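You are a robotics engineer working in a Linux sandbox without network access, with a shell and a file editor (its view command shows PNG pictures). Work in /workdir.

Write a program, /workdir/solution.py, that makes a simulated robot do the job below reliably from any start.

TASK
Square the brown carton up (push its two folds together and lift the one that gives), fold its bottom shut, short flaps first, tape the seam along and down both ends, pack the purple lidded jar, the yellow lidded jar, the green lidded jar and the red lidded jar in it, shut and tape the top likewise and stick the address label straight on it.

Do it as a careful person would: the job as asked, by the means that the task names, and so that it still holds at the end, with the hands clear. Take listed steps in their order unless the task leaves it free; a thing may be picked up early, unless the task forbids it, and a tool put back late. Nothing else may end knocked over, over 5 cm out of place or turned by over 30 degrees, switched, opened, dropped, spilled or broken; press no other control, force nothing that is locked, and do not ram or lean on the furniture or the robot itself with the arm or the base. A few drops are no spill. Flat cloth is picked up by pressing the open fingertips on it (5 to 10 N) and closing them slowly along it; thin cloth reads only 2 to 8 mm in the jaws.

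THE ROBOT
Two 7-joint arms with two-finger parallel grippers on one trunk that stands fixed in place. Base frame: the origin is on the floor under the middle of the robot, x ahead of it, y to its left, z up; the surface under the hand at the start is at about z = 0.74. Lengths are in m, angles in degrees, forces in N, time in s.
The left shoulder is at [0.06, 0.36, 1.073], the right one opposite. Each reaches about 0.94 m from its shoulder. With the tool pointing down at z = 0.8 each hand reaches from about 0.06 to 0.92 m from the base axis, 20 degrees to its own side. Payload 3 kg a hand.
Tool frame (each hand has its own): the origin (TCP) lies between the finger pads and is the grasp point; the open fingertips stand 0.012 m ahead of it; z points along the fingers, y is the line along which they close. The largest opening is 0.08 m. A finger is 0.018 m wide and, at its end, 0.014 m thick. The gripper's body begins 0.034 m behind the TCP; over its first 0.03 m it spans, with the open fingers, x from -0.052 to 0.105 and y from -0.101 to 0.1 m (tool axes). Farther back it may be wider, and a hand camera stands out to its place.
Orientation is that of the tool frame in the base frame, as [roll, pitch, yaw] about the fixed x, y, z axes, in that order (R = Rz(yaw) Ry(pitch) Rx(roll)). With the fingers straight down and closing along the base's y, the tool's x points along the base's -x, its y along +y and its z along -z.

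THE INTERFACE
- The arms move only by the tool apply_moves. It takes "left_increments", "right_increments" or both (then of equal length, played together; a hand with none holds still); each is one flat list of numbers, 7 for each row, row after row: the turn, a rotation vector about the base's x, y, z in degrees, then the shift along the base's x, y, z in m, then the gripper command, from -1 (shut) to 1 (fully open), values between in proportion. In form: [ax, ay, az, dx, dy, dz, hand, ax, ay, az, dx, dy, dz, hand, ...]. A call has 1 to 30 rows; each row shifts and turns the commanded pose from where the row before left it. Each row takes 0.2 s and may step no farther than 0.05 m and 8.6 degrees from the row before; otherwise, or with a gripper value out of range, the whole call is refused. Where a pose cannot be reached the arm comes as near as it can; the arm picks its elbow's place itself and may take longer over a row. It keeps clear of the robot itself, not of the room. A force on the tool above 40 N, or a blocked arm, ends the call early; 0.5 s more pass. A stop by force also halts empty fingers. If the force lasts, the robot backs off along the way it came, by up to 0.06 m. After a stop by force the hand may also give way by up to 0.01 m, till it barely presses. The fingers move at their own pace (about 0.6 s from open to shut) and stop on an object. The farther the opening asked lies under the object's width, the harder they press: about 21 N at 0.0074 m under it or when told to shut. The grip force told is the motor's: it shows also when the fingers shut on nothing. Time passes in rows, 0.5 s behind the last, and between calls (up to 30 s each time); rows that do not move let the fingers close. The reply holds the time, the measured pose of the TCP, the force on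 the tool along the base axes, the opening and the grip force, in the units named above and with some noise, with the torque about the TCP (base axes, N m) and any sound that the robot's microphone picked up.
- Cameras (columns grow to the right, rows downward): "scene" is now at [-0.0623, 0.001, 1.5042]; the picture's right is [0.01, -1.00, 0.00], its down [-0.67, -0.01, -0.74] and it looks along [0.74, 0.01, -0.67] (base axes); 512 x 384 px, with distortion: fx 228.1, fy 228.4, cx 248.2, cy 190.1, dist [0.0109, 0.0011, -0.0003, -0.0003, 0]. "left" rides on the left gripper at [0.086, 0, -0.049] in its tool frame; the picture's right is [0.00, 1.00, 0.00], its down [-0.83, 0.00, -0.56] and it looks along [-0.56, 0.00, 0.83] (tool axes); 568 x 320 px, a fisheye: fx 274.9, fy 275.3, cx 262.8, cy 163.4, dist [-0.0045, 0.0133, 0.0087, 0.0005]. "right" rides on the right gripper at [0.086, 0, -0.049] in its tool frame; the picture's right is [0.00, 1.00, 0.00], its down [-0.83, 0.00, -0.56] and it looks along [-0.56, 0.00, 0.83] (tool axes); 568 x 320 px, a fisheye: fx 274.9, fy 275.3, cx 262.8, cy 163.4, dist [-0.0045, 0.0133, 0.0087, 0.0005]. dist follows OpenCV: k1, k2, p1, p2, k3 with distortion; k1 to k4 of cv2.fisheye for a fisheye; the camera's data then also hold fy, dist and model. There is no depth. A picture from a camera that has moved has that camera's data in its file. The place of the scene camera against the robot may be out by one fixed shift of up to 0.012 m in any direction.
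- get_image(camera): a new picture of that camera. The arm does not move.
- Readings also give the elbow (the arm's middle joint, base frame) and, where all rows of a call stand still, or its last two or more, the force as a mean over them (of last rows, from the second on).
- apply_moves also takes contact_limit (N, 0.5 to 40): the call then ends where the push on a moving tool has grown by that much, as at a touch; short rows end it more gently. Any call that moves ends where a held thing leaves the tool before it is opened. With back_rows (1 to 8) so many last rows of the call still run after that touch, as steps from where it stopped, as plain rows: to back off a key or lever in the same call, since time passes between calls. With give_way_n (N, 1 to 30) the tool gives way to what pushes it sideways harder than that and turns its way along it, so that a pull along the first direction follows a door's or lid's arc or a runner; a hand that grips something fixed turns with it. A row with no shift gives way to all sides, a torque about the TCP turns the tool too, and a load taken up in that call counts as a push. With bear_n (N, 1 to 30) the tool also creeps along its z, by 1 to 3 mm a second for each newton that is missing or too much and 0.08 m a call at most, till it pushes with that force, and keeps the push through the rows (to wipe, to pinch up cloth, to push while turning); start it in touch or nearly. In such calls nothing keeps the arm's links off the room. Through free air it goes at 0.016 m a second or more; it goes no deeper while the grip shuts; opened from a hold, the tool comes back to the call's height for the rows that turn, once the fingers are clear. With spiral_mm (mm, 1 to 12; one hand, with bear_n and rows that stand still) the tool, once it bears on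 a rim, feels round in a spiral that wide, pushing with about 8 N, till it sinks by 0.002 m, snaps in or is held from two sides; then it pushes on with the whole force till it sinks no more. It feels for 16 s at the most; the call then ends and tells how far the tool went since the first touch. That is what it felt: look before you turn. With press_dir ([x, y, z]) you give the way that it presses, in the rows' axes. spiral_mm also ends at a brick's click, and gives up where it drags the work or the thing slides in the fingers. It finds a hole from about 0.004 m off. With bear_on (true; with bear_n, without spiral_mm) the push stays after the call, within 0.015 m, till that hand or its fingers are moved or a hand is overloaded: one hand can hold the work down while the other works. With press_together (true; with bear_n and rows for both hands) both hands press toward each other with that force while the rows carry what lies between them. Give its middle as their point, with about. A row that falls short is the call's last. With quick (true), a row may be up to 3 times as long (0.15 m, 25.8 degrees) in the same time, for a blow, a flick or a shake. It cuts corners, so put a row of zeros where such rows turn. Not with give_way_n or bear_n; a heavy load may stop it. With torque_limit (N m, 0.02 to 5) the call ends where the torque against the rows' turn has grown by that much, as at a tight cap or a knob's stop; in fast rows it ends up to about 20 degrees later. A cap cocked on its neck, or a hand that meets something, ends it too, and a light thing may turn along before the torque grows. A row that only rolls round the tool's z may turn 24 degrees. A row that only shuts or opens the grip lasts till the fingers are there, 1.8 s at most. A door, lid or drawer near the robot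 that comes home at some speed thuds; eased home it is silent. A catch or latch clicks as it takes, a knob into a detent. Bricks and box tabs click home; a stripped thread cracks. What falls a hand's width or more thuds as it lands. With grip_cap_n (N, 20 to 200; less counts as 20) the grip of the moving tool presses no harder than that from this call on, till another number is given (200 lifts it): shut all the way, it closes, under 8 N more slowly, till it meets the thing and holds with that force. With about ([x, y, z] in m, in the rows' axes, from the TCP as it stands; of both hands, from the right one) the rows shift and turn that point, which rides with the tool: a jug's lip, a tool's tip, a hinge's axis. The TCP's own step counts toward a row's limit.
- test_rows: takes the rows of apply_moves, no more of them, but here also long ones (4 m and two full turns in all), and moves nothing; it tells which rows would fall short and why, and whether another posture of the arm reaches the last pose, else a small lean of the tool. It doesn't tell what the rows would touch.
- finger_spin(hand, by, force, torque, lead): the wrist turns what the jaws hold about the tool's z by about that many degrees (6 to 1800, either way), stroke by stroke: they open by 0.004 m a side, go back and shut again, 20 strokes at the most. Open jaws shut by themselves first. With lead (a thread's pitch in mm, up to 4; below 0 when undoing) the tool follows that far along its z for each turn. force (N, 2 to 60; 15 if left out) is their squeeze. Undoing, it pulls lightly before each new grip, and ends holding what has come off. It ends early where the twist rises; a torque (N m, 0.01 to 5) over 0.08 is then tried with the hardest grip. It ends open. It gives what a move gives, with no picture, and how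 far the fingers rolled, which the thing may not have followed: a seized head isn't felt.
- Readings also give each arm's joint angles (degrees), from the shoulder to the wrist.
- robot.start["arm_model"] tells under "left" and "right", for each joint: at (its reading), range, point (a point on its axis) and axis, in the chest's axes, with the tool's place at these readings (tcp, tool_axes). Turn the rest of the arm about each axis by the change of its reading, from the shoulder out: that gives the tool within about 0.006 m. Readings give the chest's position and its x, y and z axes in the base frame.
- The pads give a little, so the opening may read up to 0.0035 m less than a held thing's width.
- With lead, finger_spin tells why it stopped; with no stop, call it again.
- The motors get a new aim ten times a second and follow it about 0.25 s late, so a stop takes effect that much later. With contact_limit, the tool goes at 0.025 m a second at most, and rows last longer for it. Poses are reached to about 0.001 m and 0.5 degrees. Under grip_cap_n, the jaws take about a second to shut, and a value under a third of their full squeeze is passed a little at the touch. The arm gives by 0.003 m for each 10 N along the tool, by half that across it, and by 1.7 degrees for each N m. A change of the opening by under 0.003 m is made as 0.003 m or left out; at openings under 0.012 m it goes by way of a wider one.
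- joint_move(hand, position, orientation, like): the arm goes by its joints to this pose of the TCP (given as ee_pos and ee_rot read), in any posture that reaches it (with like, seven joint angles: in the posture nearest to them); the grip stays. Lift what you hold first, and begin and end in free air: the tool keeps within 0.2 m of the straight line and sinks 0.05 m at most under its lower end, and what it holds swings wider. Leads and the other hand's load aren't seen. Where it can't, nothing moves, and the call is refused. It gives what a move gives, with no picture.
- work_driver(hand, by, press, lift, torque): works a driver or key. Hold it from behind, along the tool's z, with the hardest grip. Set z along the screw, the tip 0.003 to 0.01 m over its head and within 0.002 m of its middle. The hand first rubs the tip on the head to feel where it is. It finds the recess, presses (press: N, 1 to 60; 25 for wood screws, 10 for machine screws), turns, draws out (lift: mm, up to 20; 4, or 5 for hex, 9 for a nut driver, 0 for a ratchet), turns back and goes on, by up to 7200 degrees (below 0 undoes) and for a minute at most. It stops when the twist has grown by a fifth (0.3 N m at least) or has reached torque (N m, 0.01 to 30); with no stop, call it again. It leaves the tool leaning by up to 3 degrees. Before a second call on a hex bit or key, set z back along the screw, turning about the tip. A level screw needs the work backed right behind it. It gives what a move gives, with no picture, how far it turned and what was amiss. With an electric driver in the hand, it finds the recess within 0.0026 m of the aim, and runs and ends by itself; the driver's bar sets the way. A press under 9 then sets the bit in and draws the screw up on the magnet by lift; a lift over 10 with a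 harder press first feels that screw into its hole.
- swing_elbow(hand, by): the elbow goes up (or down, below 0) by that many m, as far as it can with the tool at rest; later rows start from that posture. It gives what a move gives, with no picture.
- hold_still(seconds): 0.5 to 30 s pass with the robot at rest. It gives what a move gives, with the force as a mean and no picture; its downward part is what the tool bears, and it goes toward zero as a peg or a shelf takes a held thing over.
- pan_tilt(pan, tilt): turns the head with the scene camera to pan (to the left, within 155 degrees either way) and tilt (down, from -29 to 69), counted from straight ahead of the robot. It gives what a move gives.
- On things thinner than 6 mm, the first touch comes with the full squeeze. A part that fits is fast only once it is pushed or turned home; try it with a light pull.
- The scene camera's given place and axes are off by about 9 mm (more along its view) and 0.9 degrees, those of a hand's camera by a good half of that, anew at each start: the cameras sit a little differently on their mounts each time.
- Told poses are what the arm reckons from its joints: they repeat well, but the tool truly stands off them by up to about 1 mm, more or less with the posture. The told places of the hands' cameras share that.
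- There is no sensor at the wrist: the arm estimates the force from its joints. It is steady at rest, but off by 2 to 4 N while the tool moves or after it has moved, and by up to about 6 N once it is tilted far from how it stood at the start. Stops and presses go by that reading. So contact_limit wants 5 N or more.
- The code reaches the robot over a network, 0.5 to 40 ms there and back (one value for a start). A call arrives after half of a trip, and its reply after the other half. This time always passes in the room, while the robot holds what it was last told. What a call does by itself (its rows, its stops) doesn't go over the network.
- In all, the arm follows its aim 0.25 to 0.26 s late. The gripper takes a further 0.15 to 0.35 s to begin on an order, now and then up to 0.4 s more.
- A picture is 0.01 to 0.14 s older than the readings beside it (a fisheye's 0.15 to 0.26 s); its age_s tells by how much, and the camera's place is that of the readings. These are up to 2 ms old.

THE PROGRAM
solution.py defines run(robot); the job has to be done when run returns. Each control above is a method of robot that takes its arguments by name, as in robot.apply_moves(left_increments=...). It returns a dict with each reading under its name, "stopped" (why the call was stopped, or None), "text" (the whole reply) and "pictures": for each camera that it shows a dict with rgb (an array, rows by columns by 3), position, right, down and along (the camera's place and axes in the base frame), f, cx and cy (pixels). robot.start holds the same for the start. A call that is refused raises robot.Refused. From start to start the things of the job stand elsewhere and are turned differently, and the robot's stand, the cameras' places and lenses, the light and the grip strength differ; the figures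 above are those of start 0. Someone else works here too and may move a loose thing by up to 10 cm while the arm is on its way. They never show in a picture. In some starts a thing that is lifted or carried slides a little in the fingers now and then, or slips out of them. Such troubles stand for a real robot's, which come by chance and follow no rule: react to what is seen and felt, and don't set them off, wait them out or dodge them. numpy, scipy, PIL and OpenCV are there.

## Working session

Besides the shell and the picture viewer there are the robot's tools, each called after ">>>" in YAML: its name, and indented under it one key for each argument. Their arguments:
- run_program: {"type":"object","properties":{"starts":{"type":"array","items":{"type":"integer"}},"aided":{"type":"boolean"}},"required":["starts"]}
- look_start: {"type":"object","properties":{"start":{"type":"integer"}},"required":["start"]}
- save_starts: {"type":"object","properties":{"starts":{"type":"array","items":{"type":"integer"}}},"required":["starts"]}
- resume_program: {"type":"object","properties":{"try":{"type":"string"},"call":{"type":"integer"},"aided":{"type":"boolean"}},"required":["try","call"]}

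Start 0 reads:
time: 0.0
left_ee_pos: [0.3304, 0.6808, 1.0552]
left_ee_rot: [-180.0, 0.0, 179.9]
left_wrist_force: [0.0, 0.0, 0.0]
left_wrist_torque: [0.0, 0.0, 0.0]
left_finger_gap: 0.0801
left_gripper_force: 0.1
left_joint angles: [-49.8, -21.1, 0.0, 143.4, 0.0, 57.8, -49.9]
left_elbow: [0.0362, 0.3319, 1.398]
right_ee_pos: [0.6052, -0.2292, 1.0917]
right_ee_rot: [179.9, -0.1, -179.9]
right_wrist_force: [0.0, 0.0, 0.0]
right_wrist_torque: [0.0, 0.0, 0.0]
right_finger_gap: 0.0801
right_gripper_force: 0.0
right_joint angles: [8.8, 1.4, 4.7, 113.6, 0.0, 65.0, 13.4]
right_elbow: [0.148, -0.3399, 1.387]
chest position: [-0.0001, -0.0, 1.0731]
chest axes: [[1.0, 0.0, 0.0], [0.0, 1.0, 0.0], [0.0, 0.0, 1.0]]
head pan, tilt: [0.6, 42.3]
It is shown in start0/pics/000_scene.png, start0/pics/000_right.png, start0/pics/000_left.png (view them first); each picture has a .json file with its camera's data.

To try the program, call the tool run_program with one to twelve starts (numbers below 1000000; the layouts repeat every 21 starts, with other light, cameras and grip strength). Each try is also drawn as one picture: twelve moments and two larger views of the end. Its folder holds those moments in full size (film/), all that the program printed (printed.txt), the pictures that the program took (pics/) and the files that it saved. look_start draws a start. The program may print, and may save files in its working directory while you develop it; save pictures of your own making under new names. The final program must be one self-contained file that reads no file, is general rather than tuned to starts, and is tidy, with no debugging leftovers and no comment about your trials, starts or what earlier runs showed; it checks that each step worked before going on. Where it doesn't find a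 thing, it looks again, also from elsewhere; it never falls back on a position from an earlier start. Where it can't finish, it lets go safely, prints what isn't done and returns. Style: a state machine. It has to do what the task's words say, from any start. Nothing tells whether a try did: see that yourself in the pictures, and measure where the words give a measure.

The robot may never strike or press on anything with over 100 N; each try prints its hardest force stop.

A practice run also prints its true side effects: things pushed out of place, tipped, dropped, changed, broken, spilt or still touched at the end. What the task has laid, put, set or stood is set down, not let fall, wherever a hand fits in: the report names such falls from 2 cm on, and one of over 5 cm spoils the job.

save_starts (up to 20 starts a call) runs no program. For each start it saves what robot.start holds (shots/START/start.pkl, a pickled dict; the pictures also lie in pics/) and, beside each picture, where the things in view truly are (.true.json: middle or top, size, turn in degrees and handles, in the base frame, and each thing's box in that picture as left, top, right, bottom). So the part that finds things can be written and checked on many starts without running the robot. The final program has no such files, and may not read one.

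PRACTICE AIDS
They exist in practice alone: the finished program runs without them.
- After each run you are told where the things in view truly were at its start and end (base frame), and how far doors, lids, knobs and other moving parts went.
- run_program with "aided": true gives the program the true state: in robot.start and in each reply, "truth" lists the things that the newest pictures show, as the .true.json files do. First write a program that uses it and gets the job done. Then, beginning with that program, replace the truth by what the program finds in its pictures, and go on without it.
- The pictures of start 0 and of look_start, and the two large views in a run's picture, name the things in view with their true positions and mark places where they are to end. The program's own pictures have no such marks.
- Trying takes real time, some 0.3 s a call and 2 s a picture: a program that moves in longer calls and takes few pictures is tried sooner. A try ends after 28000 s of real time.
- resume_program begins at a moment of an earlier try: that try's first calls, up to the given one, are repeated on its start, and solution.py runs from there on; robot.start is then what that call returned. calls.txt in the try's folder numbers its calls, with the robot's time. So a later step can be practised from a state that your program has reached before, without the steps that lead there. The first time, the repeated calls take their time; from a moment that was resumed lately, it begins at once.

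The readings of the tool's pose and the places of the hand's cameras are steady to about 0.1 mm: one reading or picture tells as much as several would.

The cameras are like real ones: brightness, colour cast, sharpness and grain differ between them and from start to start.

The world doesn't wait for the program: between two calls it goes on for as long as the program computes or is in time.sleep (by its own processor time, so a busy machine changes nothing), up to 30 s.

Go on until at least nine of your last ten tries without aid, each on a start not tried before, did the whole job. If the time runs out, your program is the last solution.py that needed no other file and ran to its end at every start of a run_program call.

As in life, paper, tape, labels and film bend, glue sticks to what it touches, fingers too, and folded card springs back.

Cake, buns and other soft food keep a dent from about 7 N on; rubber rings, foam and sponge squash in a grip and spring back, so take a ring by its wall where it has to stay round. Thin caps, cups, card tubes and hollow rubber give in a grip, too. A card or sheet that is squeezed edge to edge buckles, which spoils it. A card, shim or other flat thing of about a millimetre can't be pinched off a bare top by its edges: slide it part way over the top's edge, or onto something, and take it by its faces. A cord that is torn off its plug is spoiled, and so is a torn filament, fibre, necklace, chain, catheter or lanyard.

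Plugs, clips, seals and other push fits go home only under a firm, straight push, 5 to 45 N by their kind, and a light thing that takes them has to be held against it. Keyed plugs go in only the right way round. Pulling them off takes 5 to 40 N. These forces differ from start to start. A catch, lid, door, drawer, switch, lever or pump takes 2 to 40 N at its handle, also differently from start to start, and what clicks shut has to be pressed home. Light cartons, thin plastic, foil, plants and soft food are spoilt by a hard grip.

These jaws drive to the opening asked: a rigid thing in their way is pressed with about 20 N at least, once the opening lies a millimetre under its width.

```bash
cd /workdir; ls -laR . | head -50; for f in start0/pics/*.json; do echo $f; cat $f; echo; done; nproc; free -g; python3 -c "import cv2,numpy,scipy;print(cv2.__version__,numpy.__version__,scipy.__version__)"
```

```text
.:
total 16
drwxr-xr-x  4 agent agent 4096 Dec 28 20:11 .
drwxr-xr-x 22 root  root  4096 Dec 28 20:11 ..
drwxr-xr-x  2 agent agent 4096 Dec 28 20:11 pics
drwxr-xr-x  3 agent agent 4096 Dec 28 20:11 start0

./pics:
total 8
drwxr-xr-x 2 agent agent 4096 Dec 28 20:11 .
drwxr-xr-x 4 agent agent 4096 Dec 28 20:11 ..

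./start0:
total 12
drwxr-xr-x 3 agent agent 4096 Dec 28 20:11 .
drwxr-xr-x 4 agent agent 4096 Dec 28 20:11 ..
drwxr-xr-x 2 agent agent 4096 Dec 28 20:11 pics

./start0/pics:
total 824
drwxr-xr-x 2 agent agent   4096 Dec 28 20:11 .
drwxr-xr-x 3 agent agent   4096 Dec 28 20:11 ..
-rw-r--r-- 1 agent agent    273 Jan  1  1970 000_left.json
-rw-r--r-- 1 agent agent 248775 Jan  1  1970 000_left.png
-rw-r--r-- 1 agent agent    270 Jan  1  1970 000_right.json
-rw-r--r-- 1 agent agent 274817 Jan  1  1970 000_right.png
-rw-r--r-- 1 agent agent    274 Jan  1  1970 000_scene.json
-rw-r--r-- 1 agent agent 290888 Jan  1  1970 000_scene.png
start0/pics/000_left.json
{"position": [0.2448, 0.6811, 1.1042], "right": [-0.0009, 1.0, -0.0009], "down": [0.8269, 0.0013, 0.5623], "along": [0.5623, -0.0003, -0.8269], "f": 274.9, "cx": 262.8, "cy": 163.4, "fy": 275.3, "dist": [-0.0045, 0.0133, 0.0087, 0.0005], "model": "fisheye", "age_s": 0.185}
start0/pics/000_right.json
{"position": [0.5193, -0.2292, 1.141], "right": [-0.004, 1.0, 0.0007], "down": [0.8276, 0.0029, 0.5613], "along": [0.5613, 0.0028, -0.8276], "f": 274.9, "cx": 262.8, "cy": 163.4, "fy": 275.3, "dist": [-0.0045, 0.0133, 0.0087, 0.0005], "model": "fisheye", "age_s": 0.197}
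start0/pics/000_scene.json
{"position": [-0.0623, 0.001, 1.5042], "right": [0.0099, -1.0, 0.0], "down": [-0.6733, -0.0066, -0.7393], "along": [0.7393, 0.0073, -0.6733], "f": 228.1, "cx": 248.2, "cy": 190.1, "fy": 228.4, "dist": [0.0109, 0.0011, -0.0003, -0.0003, 0], "model": "radial", "age_s": 0.028}
2
               total        used        free      shared  buff/cache   available
Mem:               3           0           3           0           0           3
Swap:              0           0           0
4.12.0 2.3.5 1.16.1
```

View /workdir/start0/pics/000_scene.png

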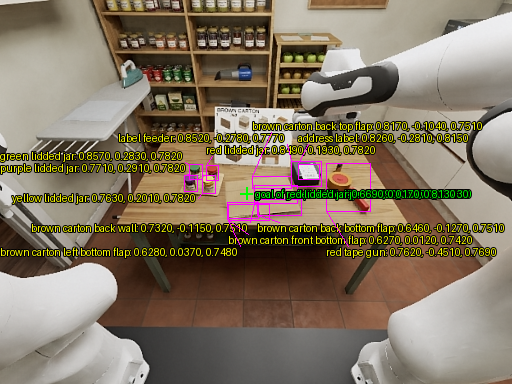

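View /workdir/start0/pics/000_right.png

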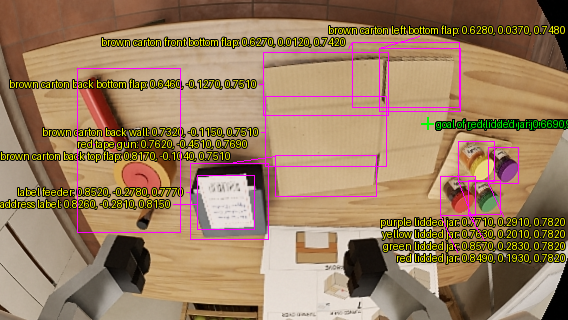

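View /workdir/start0/pics/000_left.png

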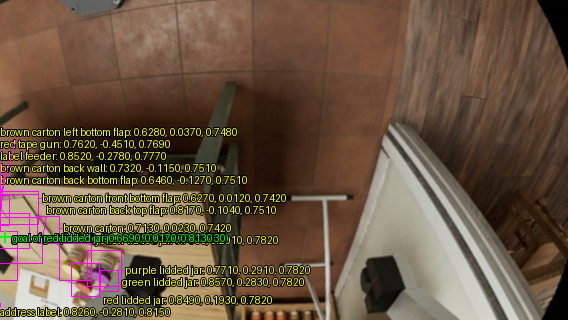

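>>> save_starts:
  starts: [0,1,2,3,4,5,6,7,8,9,10,11,12,13,14,15,16,17,18,19]

```text
shots/0: start.pkl, pics/000_scene.true.json, pics/000_right.true.json, pics/000_left.true.json
shots/1: start.pkl, pics/000_scene.true.json, pics/000_right.true.json, pics/000_left.true.json
shots/2: start.pkl, pics/000_scene.true.json, pics/000_right.true.json, pics/000_left.true.json
shots/3: start.pkl, pics/000_scene.true.json, pics/000_right.true.json, pics/000_left.true.json
shots/4: start.pkl, pics/000_scene.true.json, pics/000_right.true.json, pics/000_left.true.json
shots/5: start.pkl, pics/000_scene.true.json, pics/000_right.true.json, pics/000_left.true.json
shots/6: start.pkl, pics/000_scene.true.json, pics/000_right.true.json, pics/000_left.true.json
shots/7: start.pkl, pics/000_scene.true.json, pics/000_right.true.json, pics/000_left.true.json
shots/8: start.pkl, pics/000_scene.true.json, pics/000_right.true.json, pics/000_left.true.json
shots/9: start.pkl, pics/000_scene.true.json, pics/000_right.true.json, pics/000_left.true.json
shots/10: start.pkl, pics/000_scene.true.json, pics/000_right.true.json, pics/000_left.true.json
shots/11: start.pkl, pics/000_scene.true.json, pics/000_right.true.json, pics/000_left.true.json
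shots/12: start.pkl, pics/000_scene.true.json, pics/000_right.true.json, pics/000_left.true.json
shots/13: start.pkl, pics/000_scene.true.json, pics/000_right.true.json, pics/000_left.true.json
shots/14: start.pkl, pics/000_scene.true.json, pics/000_right.true.json, pics/000_left.true.json
shots/15: start.pkl, pics/000_scene.true.json, pics/000_right.true.json, pics/000_left.true.json
shots/16: start.pkl, pics/000_scene.true.json, pics/000_right.true.json, pics/000_left.true.json
shots/17: start.pkl, pics/000_scene.true.json, pics/000_right.true.json, pics/000_left.true.json
shots/18: start.pkl, pics/000_scene.true.json, pics/000_right.true.json, pics/000_left.true.json
shots/19: start.pkl, pics/000_scene.true.json, pics/000_right.true.json, pics/000_left.true.json
```

>>> look_start:
  start: 1

```text
time: 0.0
left_ee_pos: [0.3328, 0.6791, 1.0581]
left_ee_rot: [-180.0, 0.0, 180.0]
left_wrist_force: [0.0, 0.0, 0.0]
left_wrist_torque: [0.0, 0.0, 0.0]
left_finger_gap: 0.08
left_gripper_force: 0.2
left_joint angles: [-49.4, -21.3, -0.1, 143.1, -0.1, 58.2, -49.5]
left_elbow: [0.0349, 0.331, 1.3971]
right_ee_pos: [0.5135, -0.1951, 1.0247]
right_ee_rot: [180.0, 0.0, 180.0]
right_wrist_force: [0.0, 0.0, 0.0]
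right_wrist_torque: [0.0, 0.0, 0.0]
right_finger_gap: 0.08
right_gripper_force: 0.0
right_joint angles: [14.2, -7.9, 5.7, 135.0, 1.0, 52.9, 19.3]
right_elbow: [0.0949, -0.343, 1.3968]
chest position: [-0.0, -0.0, 1.073]
chest axes: [[1.0, 0.0, 0.0], [0.0, 1.0, 0.0], [0.0, 0.0, 1.0]]
head pan, tilt: [2.6, 41.9]
pictures: runs/002_start1/pics/000_scene.png, runs/002_start1/pics/000_right.png, runs/002_start1/pics/000_left.png
```

```bash
cd /workdir; ls -R shots/0 runs; for f in shots/0/pics/*.true.json; do echo $f; cat $f; echo; done; python3 -c "
import pickle
d=pickle.load(open('shots/0/start.pkl','rb'))
for k,v in d.items():
    if k=='pictures':
        for c,p in v.items(): print(c,{a:(b.shape if hasattr(b,'shape') and b.ndim==3 else b) for a,b in p.items()})
    else: print(k,':',v)
"
```

```text
runs:
002_start1

runs/002_start1:
pics

runs/002_start1/pics:
000_left.json
000_left.png
000_right.json
000_right.png
000_scene.json
000_scene.png

shots/0:
pics
start.pkl

shots/0/pics:
000_left.json
000_left.png
000_left.true.json
000_right.json
000_right.png
000_right.true.json
000_scene.json
000_scene.png
000_scene.true.json
shots/0/pics/000_left.true.json
{"time_s": 0.0, "things": [{"name": "brown carton", "centre": [0.713, 0.023, 0.742], "size": [0.19, 0.101, 0.004], "yaw": -82.0, "tilt": 0, "foot_top_z": [0.74, 0.743], "box": [37, 216, 59, 243]}, {"name": "purple lidded jar", "centre": [0.771, 0.291, 0.782], "size": [0.052, 0.052, 0.064], "yaw": -103.0, "tilt": 0, "foot_top_z": [0.75, 0.814], "box": [87, 250, 121, 286]}, {"name": "brown carton inside", "top": [0.669, 0.017, 0.813], "size": [0.178, 0.128], "yaw": -82.0}, {"name": "yellow lidded jar", "centre": [0.763, 0.201, 0.782], "size": [0.052, 0.052, 0.064], "yaw": -85.0, "tilt": 0, "foot_top_z": [0.75, 0.814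], "box": [59, 243, 91, 280]}, {"name": "green lidded jar", "centre": [0.857, 0.283, 0.782], "size": [0.052, 0.052, 0.064], "yaw": -90.0, "tilt": 0, "foot_top_z": [0.75, 0.814], "box": [100, 270, 118, 291]}, {"name": "red lidded jar", "centre": [0.849, 0.193, 0.782], "size": [0.052, 0.052, 0.064], "yaw": -107.0, "tilt": 0, "foot_top_z": [0.75, 0.814], "box": [71, 263, 99, 296]}, {"name": "address label", "centre": [0.826, -0.281, 0.815], "size": [0.076, 0.114, 0.0], "yaw": -85.0, "tilt": 0, "foot_top_z": [0.814, 0.816], "box": [-35, 244, -5, 270]}, {"name": "brown carton back bottom flap", "centre": [0.646, -0.127, 0.751], "handles": [[0.623, -0.161, 0.751]], "moves": "turns", "axis": [0.13, -0.99, 0.0], "pivot": [0.681, -0.122, 0.751], "now": 0.0, "shut_open": [90.0, 0.0], "box": [-34, 195, 9, 225]}, {"name": "brown carton back wall", "centre": [0.732, -0.115, 0.751], "moves": "turns", "axis": [-0.99, -0.13, 0.0], "pivot": [0.744, -0.209, 0.749], "now": 178.0, "shut_open": [90.0, 0.0], "box": [-21, 213, 29, 248]}, {"name": "label feeder", "centre": [0.852, -0.278, 0.777], "size": [0.12, 0.118, 0.075], "yaw": -85.0, "tilt": 0, "foot_top_z": [0.74, 0.815], "box": [-34, 231, 17, 280]}, {"name": "brown carton back top flap", "centre": [0.817, -0.104, 0.751], "handles": [[0.844, -0.1, 0.751]], "moves": "turns", "axis": [-0.13, 0.99, 0.0], "pivot": [0.782, -0.109, 0.751], "now": 0.0, "shut_open": [90.0, 0.0], "box": [-2, 237, 42, 263]}, {"name": "brown carton front bottom flap", "centre": [0.627, 0.012, 0.742], "handles": [[0.596, 0.039, 0.742]], "moves": "turns", "axis": [-0.13, 0.99, 0.0], "pivot": [0.663, 0.017, 0.742], "now": 0.0, "shut_open": [90.0, 0.0], "box": [-12, 191, 38, 217]}, {"name": "red tape gun", "centre": [0.762, -0.451, 0.769], "size": [0.307, 0.125, 0.058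], "yaw": 14.0, "tilt": 0, "foot_top_z": [0.74, 0.798], "handles": [[0.675, -0.491, 0.769]], "box": [-58, 209, -20, 264]}, {"name": "brown carton left bottom flap", "centre": [0.628, 0.037, 0.748], "handles": [[0.604, 0.011, 0.749]], "moves": "turns", "axis": [0.13, -0.99, 0.03], "pivot": [0.663, 0.042, 0.748], "now": 0.0, "shut_open": [90.0, 0.0], "box": [-5, 194, 38, 224]}]}
shots/0/pics/000_right.true.json
{"time_s": 0.0, "things": [{"name": "brown carton", "centre": [0.713, 0.023, 0.742], "size": [0.19, 0.101, 0.004], "yaw": -82.0, "tilt": 0, "foot_top_z": [0.74, 0.743]}, {"name": "purple lidded jar", "centre": [0.771, 0.291, 0.782], "size": [0.052, 0.052, 0.064], "yaw": -103.0, "tilt": 0, "foot_top_z": [0.75, 0.814], "box": [488, 147, 518, 183]}, {"name": "brown carton inside", "top": [0.669, 0.017, 0.813], "size": [0.178, 0.128], "yaw": -82.0}, {"name": "yellow lidded jar", "centre": [0.763, 0.201, 0.782], "size": [0.052, 0.052, 0.064], "yaw": -85.0, "tilt": 0, "foot_top_z": [0.75, 0.814], "box": [458, 141, 494, 181]}, {"name": "green lidded jar", "centre": [0.857, 0.283, 0.782], "size": [0.052, 0.052, 0.064], "yaw": -90.0, "tilt": 0, "foot_top_z": [0.75, 0.814], "box": [468, 180, 500, 214]}, {"name": "red lidded jar", "centre": [0.849, 0.193, 0.782], "size": [0.052, 0.052, 0.064], "yaw": -107.0, "tilt": 0, "foot_top_z": [0.75, 0.814], "box": [440, 176, 475, 215]}, {"name": "address label", "centre": [0.826, -0.281, 0.815], "size": [0.076, 0.114, 0.0], "yaw": -85.0, "tilt": 0, "foot_top_z": [0.814, 0.816], "box": [197, 175, 254, 229]}, {"name": "brown carton back bottom flap", "centre": [0.646, -0.127, 0.751], "handles": [[0.623, -0.161, 0.751]], "moves": "turns", "axis": [0.13, -0.99, 0.0], "pivot": [0.681, -0.122, 0.751], "now": 0.0, "shut_open": [90.0, 0.0], "box":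 [263, 52, 388, 115]}, {"name": "brown carton back wall", "centre": [0.732, -0.115, 0.751], "moves": "turns", "axis": [-0.99, -0.13, 0.0], "pivot": [0.744, -0.209, 0.749], "now": 178.0, "shut_open": [90.0, 0.0], "box": [265, 96, 386, 166]}, {"name": "label feeder", "centre": [0.852, -0.278, 0.777], "size": [0.12, 0.118, 0.075], "yaw": -85.0, "tilt": 0, "foot_top_z": [0.74, 0.815], "box": [190, 163, 268, 239]}, {"name": "brown carton back top flap", "centre": [0.817, -0.104, 0.751], "handles": [[0.844, -0.1, 0.751]], "moves": "turns", "axis": [-0.13, 0.99, 0.0], "pivot": [0.782, -0.109, 0.751], "now": 0.0, "shut_open": [90.0, 0.0], "box": [275, 155, 376, 196]}, {"name": "brown carton front bottom flap", "centre": [0.627, 0.012, 0.742], "handles": [[0.596, 0.039, 0.742]], "moves": "turns", "axis": [-0.13, 0.99, 0.0], "pivot": [0.663, 0.017, 0.742], "now": 0.0, "shut_open": [90.0, 0.0], "box": [352, 42, 459, 107]}, {"name": "red tape gun", "centre": [0.762, -0.451, 0.769], "size": [0.307, 0.125, 0.058], "yaw": 14.0, "tilt": 0, "foot_top_z": [0.74, 0.798], "handles": [[0.675, -0.491, 0.769]], "box": [77, 68, 180, 232]}, {"name": "brown carton left bottom flap", "centre": [0.628, 0.037, 0.748], "handles": [[0.604, 0.011, 0.749]], "moves": "turns", "axis": [0.13, -0.99, 0.03], "pivot": [0.663, 0.042, 0.748], "now": 0.0, "shut_open": [90.0, 0.0], "box": [379, 48, 460, 111]}]}
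shots/0/pics/000_scene.true.json
{"time_s": 0.0, "things": [{"name": "brown carton", "centre": [0.713, 0.023, 0.742], "size": [0.19, 0.101, 0.004], "yaw": -82.0, "tilt": 0, "foot_top_z": [0.74, 0.743]}, {"name": "purple lidded jar", "centre": [0.771, 0.291, 0.782], "size": [0.052, 0.052, 0.064], "yaw": -103.0, "tilt": 0, "foot_top_z": [0.75, 0.814], "box": [184, 175, 197, 191]}, {"name": "brown carton inside", "top": [0.669, 0.017, 0.813], "size": [0.178, 0.128], "yaw": -82.0}, {"name": "yellow lidded jar", "centre": [0.763, 0.201, 0.782], "size": [0.052, 0.052, 0.064], "yaw": -85.0, "tilt": 0, "foot_top_z": [0.75, 0.814], "box": [202, 175, 215, 193]}, {"name": "green lidded jar", "centre": [0.857, 0.283, 0.782], "size": [0.052, 0.052, 0.064], "yaw": -90.0, "tilt": 0, "foot_top_z": [0.75, 0.814], "box": [189, 164, 202, 179]}, {"name": "red lidded jar", "centre": [0.849, 0.193, 0.782], "size": [0.052, 0.052, 0.064], "yaw": -107.0, "tilt": 0, "foot_top_z": [0.75, 0.814], "box": [206, 165, 218, 180]}, {"name": "address label", "centre": [0.826, -0.281, 0.815], "size": [0.076, 0.114, 0.0], "yaw": -85.0, "tilt": 0, "foot_top_z": [0.814, 0.816], "box": [298, 164, 319, 179]}, {"name": "brown carton back bottom flap", "centre": [0.646, -0.127, 0.751], "handles": [[0.623, -0.161, 0.751]], "moves": "turns", "axis": [0.13, -0.99, 0.0], "pivot": [0.681, -0.122, 0.751], "now": 0.0, "shut_open": [90.0, 0.0], "box": [257, 199, 301, 215]}, {"name": "brown carton back wall", "centre": [0.732, -0.115, 0.751], "moves": "turns", "axis": [-0.99, -0.13, 0.0], "pivot": [0.744, -0.209, 0.749], "now": 178.0, "shut_open": [90.0, 0.0], "box": [254, 185, 297, 203]}, {"name": "label feeder", "centre": [0.852, -0.278, 0.777], "size": [0.12, 0.118, 0.075], "yaw": -85.0, "tilt": 0, "foot_top_z": [0.74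, 0.815], "box": [291, 161, 321, 186]}, {"name": "brown carton back top flap", "centre": [0.817, -0.104, 0.751], "handles": [[0.844, -0.1, 0.751]], "moves": "turns", "axis": [-0.13, 0.99, 0.0], "pivot": [0.782, -0.109, 0.751], "now": 0.0, "shut_open": [90.0, 0.0], "box": [252, 176, 291, 188]}, {"name": "brown carton front bottom flap", "centre": [0.627, 0.012, 0.742], "handles": [[0.596, 0.039, 0.742]], "moves": "turns", "axis": [-0.13, 0.99, 0.0], "pivot": [0.663, 0.017, 0.742], "now": 0.0, "shut_open": [90.0, 0.0], "box": [228, 204, 269, 220]}, {"name": "red tape gun", "centre": [0.762, -0.451, 0.769], "size": [0.307, 0.125, 0.058], "yaw": 14.0, "tilt": 0, "foot_top_z": [0.74, 0.798], "handles": [[0.675, -0.491, 0.769]], "box": [326, 163, 370, 211]}, {"name": "brown carton left bottom flap", "centre": [0.628, 0.037, 0.748], "handles": [[0.604, 0.011, 0.749]], "moves": "turns", "axis": [0.13, -0.99, 0.03], "pivot": [0.663, 0.042, 0.748], "now": 0.0, "shut_open": [90.0, 0.0], "box": [227, 202, 258, 218]}]}
stopped : None
text : time: 0.0
left_ee_pos: [0.3304, 0.6808, 1.0552]
left_ee_rot: [-180.0, 0.0, 179.9]
left_wrist_force: [0.0, 0.0, 0.0]
left_wrist_torque: [0.0, 0.0, 0.0]
left_finger_gap: 0.0801
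left_gripper_force: 0.1
left_joint angles: [-49.8, -21.1, 0.0, 143.4, 0.0, 57.8, -49.9]
left_elbow: [0.0362, 0.3319, 1.398]
right_ee_pos: [0.6052, -0.2292, 1.0917]
right_ee_rot: [179.9, -0.1, -179.9]
right_wrist_force: [0.0, 0.0, 0.0]
right_wrist_torque: [0.0, 0.0, 0.0]
right_finger_gap: 0.0801
right_gripper_force: 0.0
right_joint angles: [8.8, 1.4, 4.7, 113.6, 0.0, 65.0, 13.4]
right_elbow: [0.148, -0.3399, 1.387]
chest position: [-0.0001, -0.0, 1.0731]
chest axes: [[1.0, 0.0, 0.0], [0.0, 1.0, 0.0], [0.0, 0.0, 1.0]]
head pan, tilt: [0.6, 42.3]
time : 0.0
left_ee_pos : [0.3304, 0.6808, 1.0552]
left_ee_rot : [-180.0, 0.0, 179.9]
left_wrist_force : [0.0, 0.0, 0.0]
left_wrist_torque : [0.0, 0.0, 0.0]
left_finger_gap : 0.0801
left_gripper_force : 0.1
left_joint angles : [-49.8, -21.1, 0.0, 143.4, 0.0, 57.8, -49.9]
left_elbow : [0.0362, 0.3319, 1.398]
right_ee_pos : [0.6052, -0.2292, 1.0917]
right_ee_rot : [179.9, -0.1, -179.9]
right_wrist_force : [0.0, 0.0, 0.0]
right_wrist_torque : [0.0, 0.0, 0.0]
right_finger_gap : 0.0801
right_gripper_force : 0.0
right_joint angles : [8.8, 1.4, 4.7, 113.6, 0.0, 65.0, 13.4]
right_elbow : [0.148, -0.3399, 1.387]
chest position : [-0.0001, -0.0, 1.0731]
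chest axes : [[1.0, 0.0, 0.0], [0.0, 1.0, 0.0], [0.0, 0.0, 1.0]]
head pan, tilt : [0.6, 42.3]
scene {'position': array([-6.2300e-02,  1.0000e-03,  1.5042e+00]), 'right': array([ 0.0099, -1.    ,  0.    ]), 'down': array([-0.6733, -0.0066, -0.7393]), 'along': array([ 0.7393,  0.0073, -0.6733]), 'f': 228.1, 'cx': 248.2, 'cy': 190.1, 'fy': 228.4, 'dist': array([ 0.0109,  0.0011, -0.0003, -0.0003,  0.    ]), 'model': 'radial', 'age_s': 0.028, 'rgb': (384, 512, 3)}
right {'position': array([ 0.5193, -0.2292,  1.141 ]), 'right': array([-4.e-03,  1.e+00,  7.e-04]), 'down': array([0.8276, 0.0029, 0.5613]), 'along': array([ 0.5613,  0.0028, -0.8276]), 'f': 274.9, 'cx': 262.8, 'cy': 163.4, 'fy': 275.3, 'dist': array([-0.0045,  0.0133,  0.0087,  0.0005]), 'model': 'fisheye', 'age_s': 0.197, 'rgb': (320, 568, 3)}
left {'position': array([0.2448, 0.6811, 1.1042]), 'right': array([-9.e-04,  1.e+00, -9.e-04]), 'down': array([0.8269, 0.0013, 0.5623]), 'along': array([ 5.623e-01, -3.000e-04, -8.269e-01]), 'f': 274.9, 'cx': 262.8, 'cy': 163.4, 'fy': 275.3, 'dist': array([-0.0045,  0.0133,  0.0087,  0.0005]), 'model': 'fisheye', 'age_s': 0.185, 'rgb': (320, 568, 3)}
arm_model : {'left': {'at': [-49.81, -21.1, -0.05, 143.35, -0.03, 57.8, -49.9], 'range': [[-164.0, 164.0], [-99.0, 99.0], [-164.0, 164.0], [6.0, 174.0], [-164.0, 164.0], [-33.0, 179.0], [-209.0, 119.0]], 'point': [[0.06, 0.36, 0.0], [0.06, 0.36, 0.0], [-0.0134, 0.2731, 0.2948], [0.0362, 0.3319, 0.3245], [0.274, 0.6138, 0.1894], [0.274, 0.6138, 0.1894], [0.3307, 0.681, 0.0823]], 'axis': [[0.0, 0.0, -1.0], [-0.7639, 0.6453, 0.0], [0.2324, 0.2751, -0.9329], [-0.7644, 0.6447, -0.0003], [-0.5454, -0.6464, 0.5336], [-0.7642, 0.645, 0.0002], [0.0007, 0.0005, 1.0]], 'slides': [False, False, False, False, False, False, False], 'tcp': [0.3306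, 0.6809, -0.0177], 'tool_axes': [[-1.0, 0.0011, 0.0007], [0.0011, 1.0, -0.0005], [-0.0007, -0.0005, -1.0]]}, 'right': {'at': [8.83, 1.41, 4.66, 113.64, -0.03, 65.03, 13.39], 'range': [[-164.0, 164.0], [-99.0, 99.0], [-164.0, 164.0], [6.0, 174.0], [-164.0, 164.0], [-33.0, 179.0], [-209.0, 119.0]], 'point': [[0.06, -0.36, 0.0], [0.06, -0.36, 0.0], [0.0677, -0.3588, 0.3159], [0.1479, -0.3396, 0.3139], [0.5201, -0.2501, 0.2261], [0.5201, -0.2501, 0.2261], [0.6055, -0.2294, 0.1189]], 'axis': [[0.0, 0.0, 1.0], [-0.1535, 0.9881, 0.0], [0.0243, 0.0038, 0.9997], [-0.2333, 0.9724, 0.002], [0.8808, 0.2122, -0.4234], [-0.2335, 0.9724, 0.0015], [-0.0016, 0.0012, -1.0]], 'slides': [False, False, False, False, False, False, False], 'tcp': [0.6053, -0.2293, 0.0189], 'tool_axes': [[-1.0, -0.0021, 0.0016], [-0.0021, 1.0, 0.0012], [-0.0016, 0.0012, -1.0]]}}
```

>>> save_starts:
  starts: [20,21,22,23]

```text
shots/20: start.pkl, pics/000_scene.true.json, pics/000_right.true.json, pics/000_left.true.json
shots/21: start.pkl, pics/000_scene.true.json, pics/000_right.true.json, pics/000_left.true.json
shots/22: start.pkl, pics/000_scene.true.json, pics/000_right.true.json, pics/000_left.true.json
shots/23: start.pkl, pics/000_scene.true.json, pics/000_right.true.json, pics/000_left.true.json
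```

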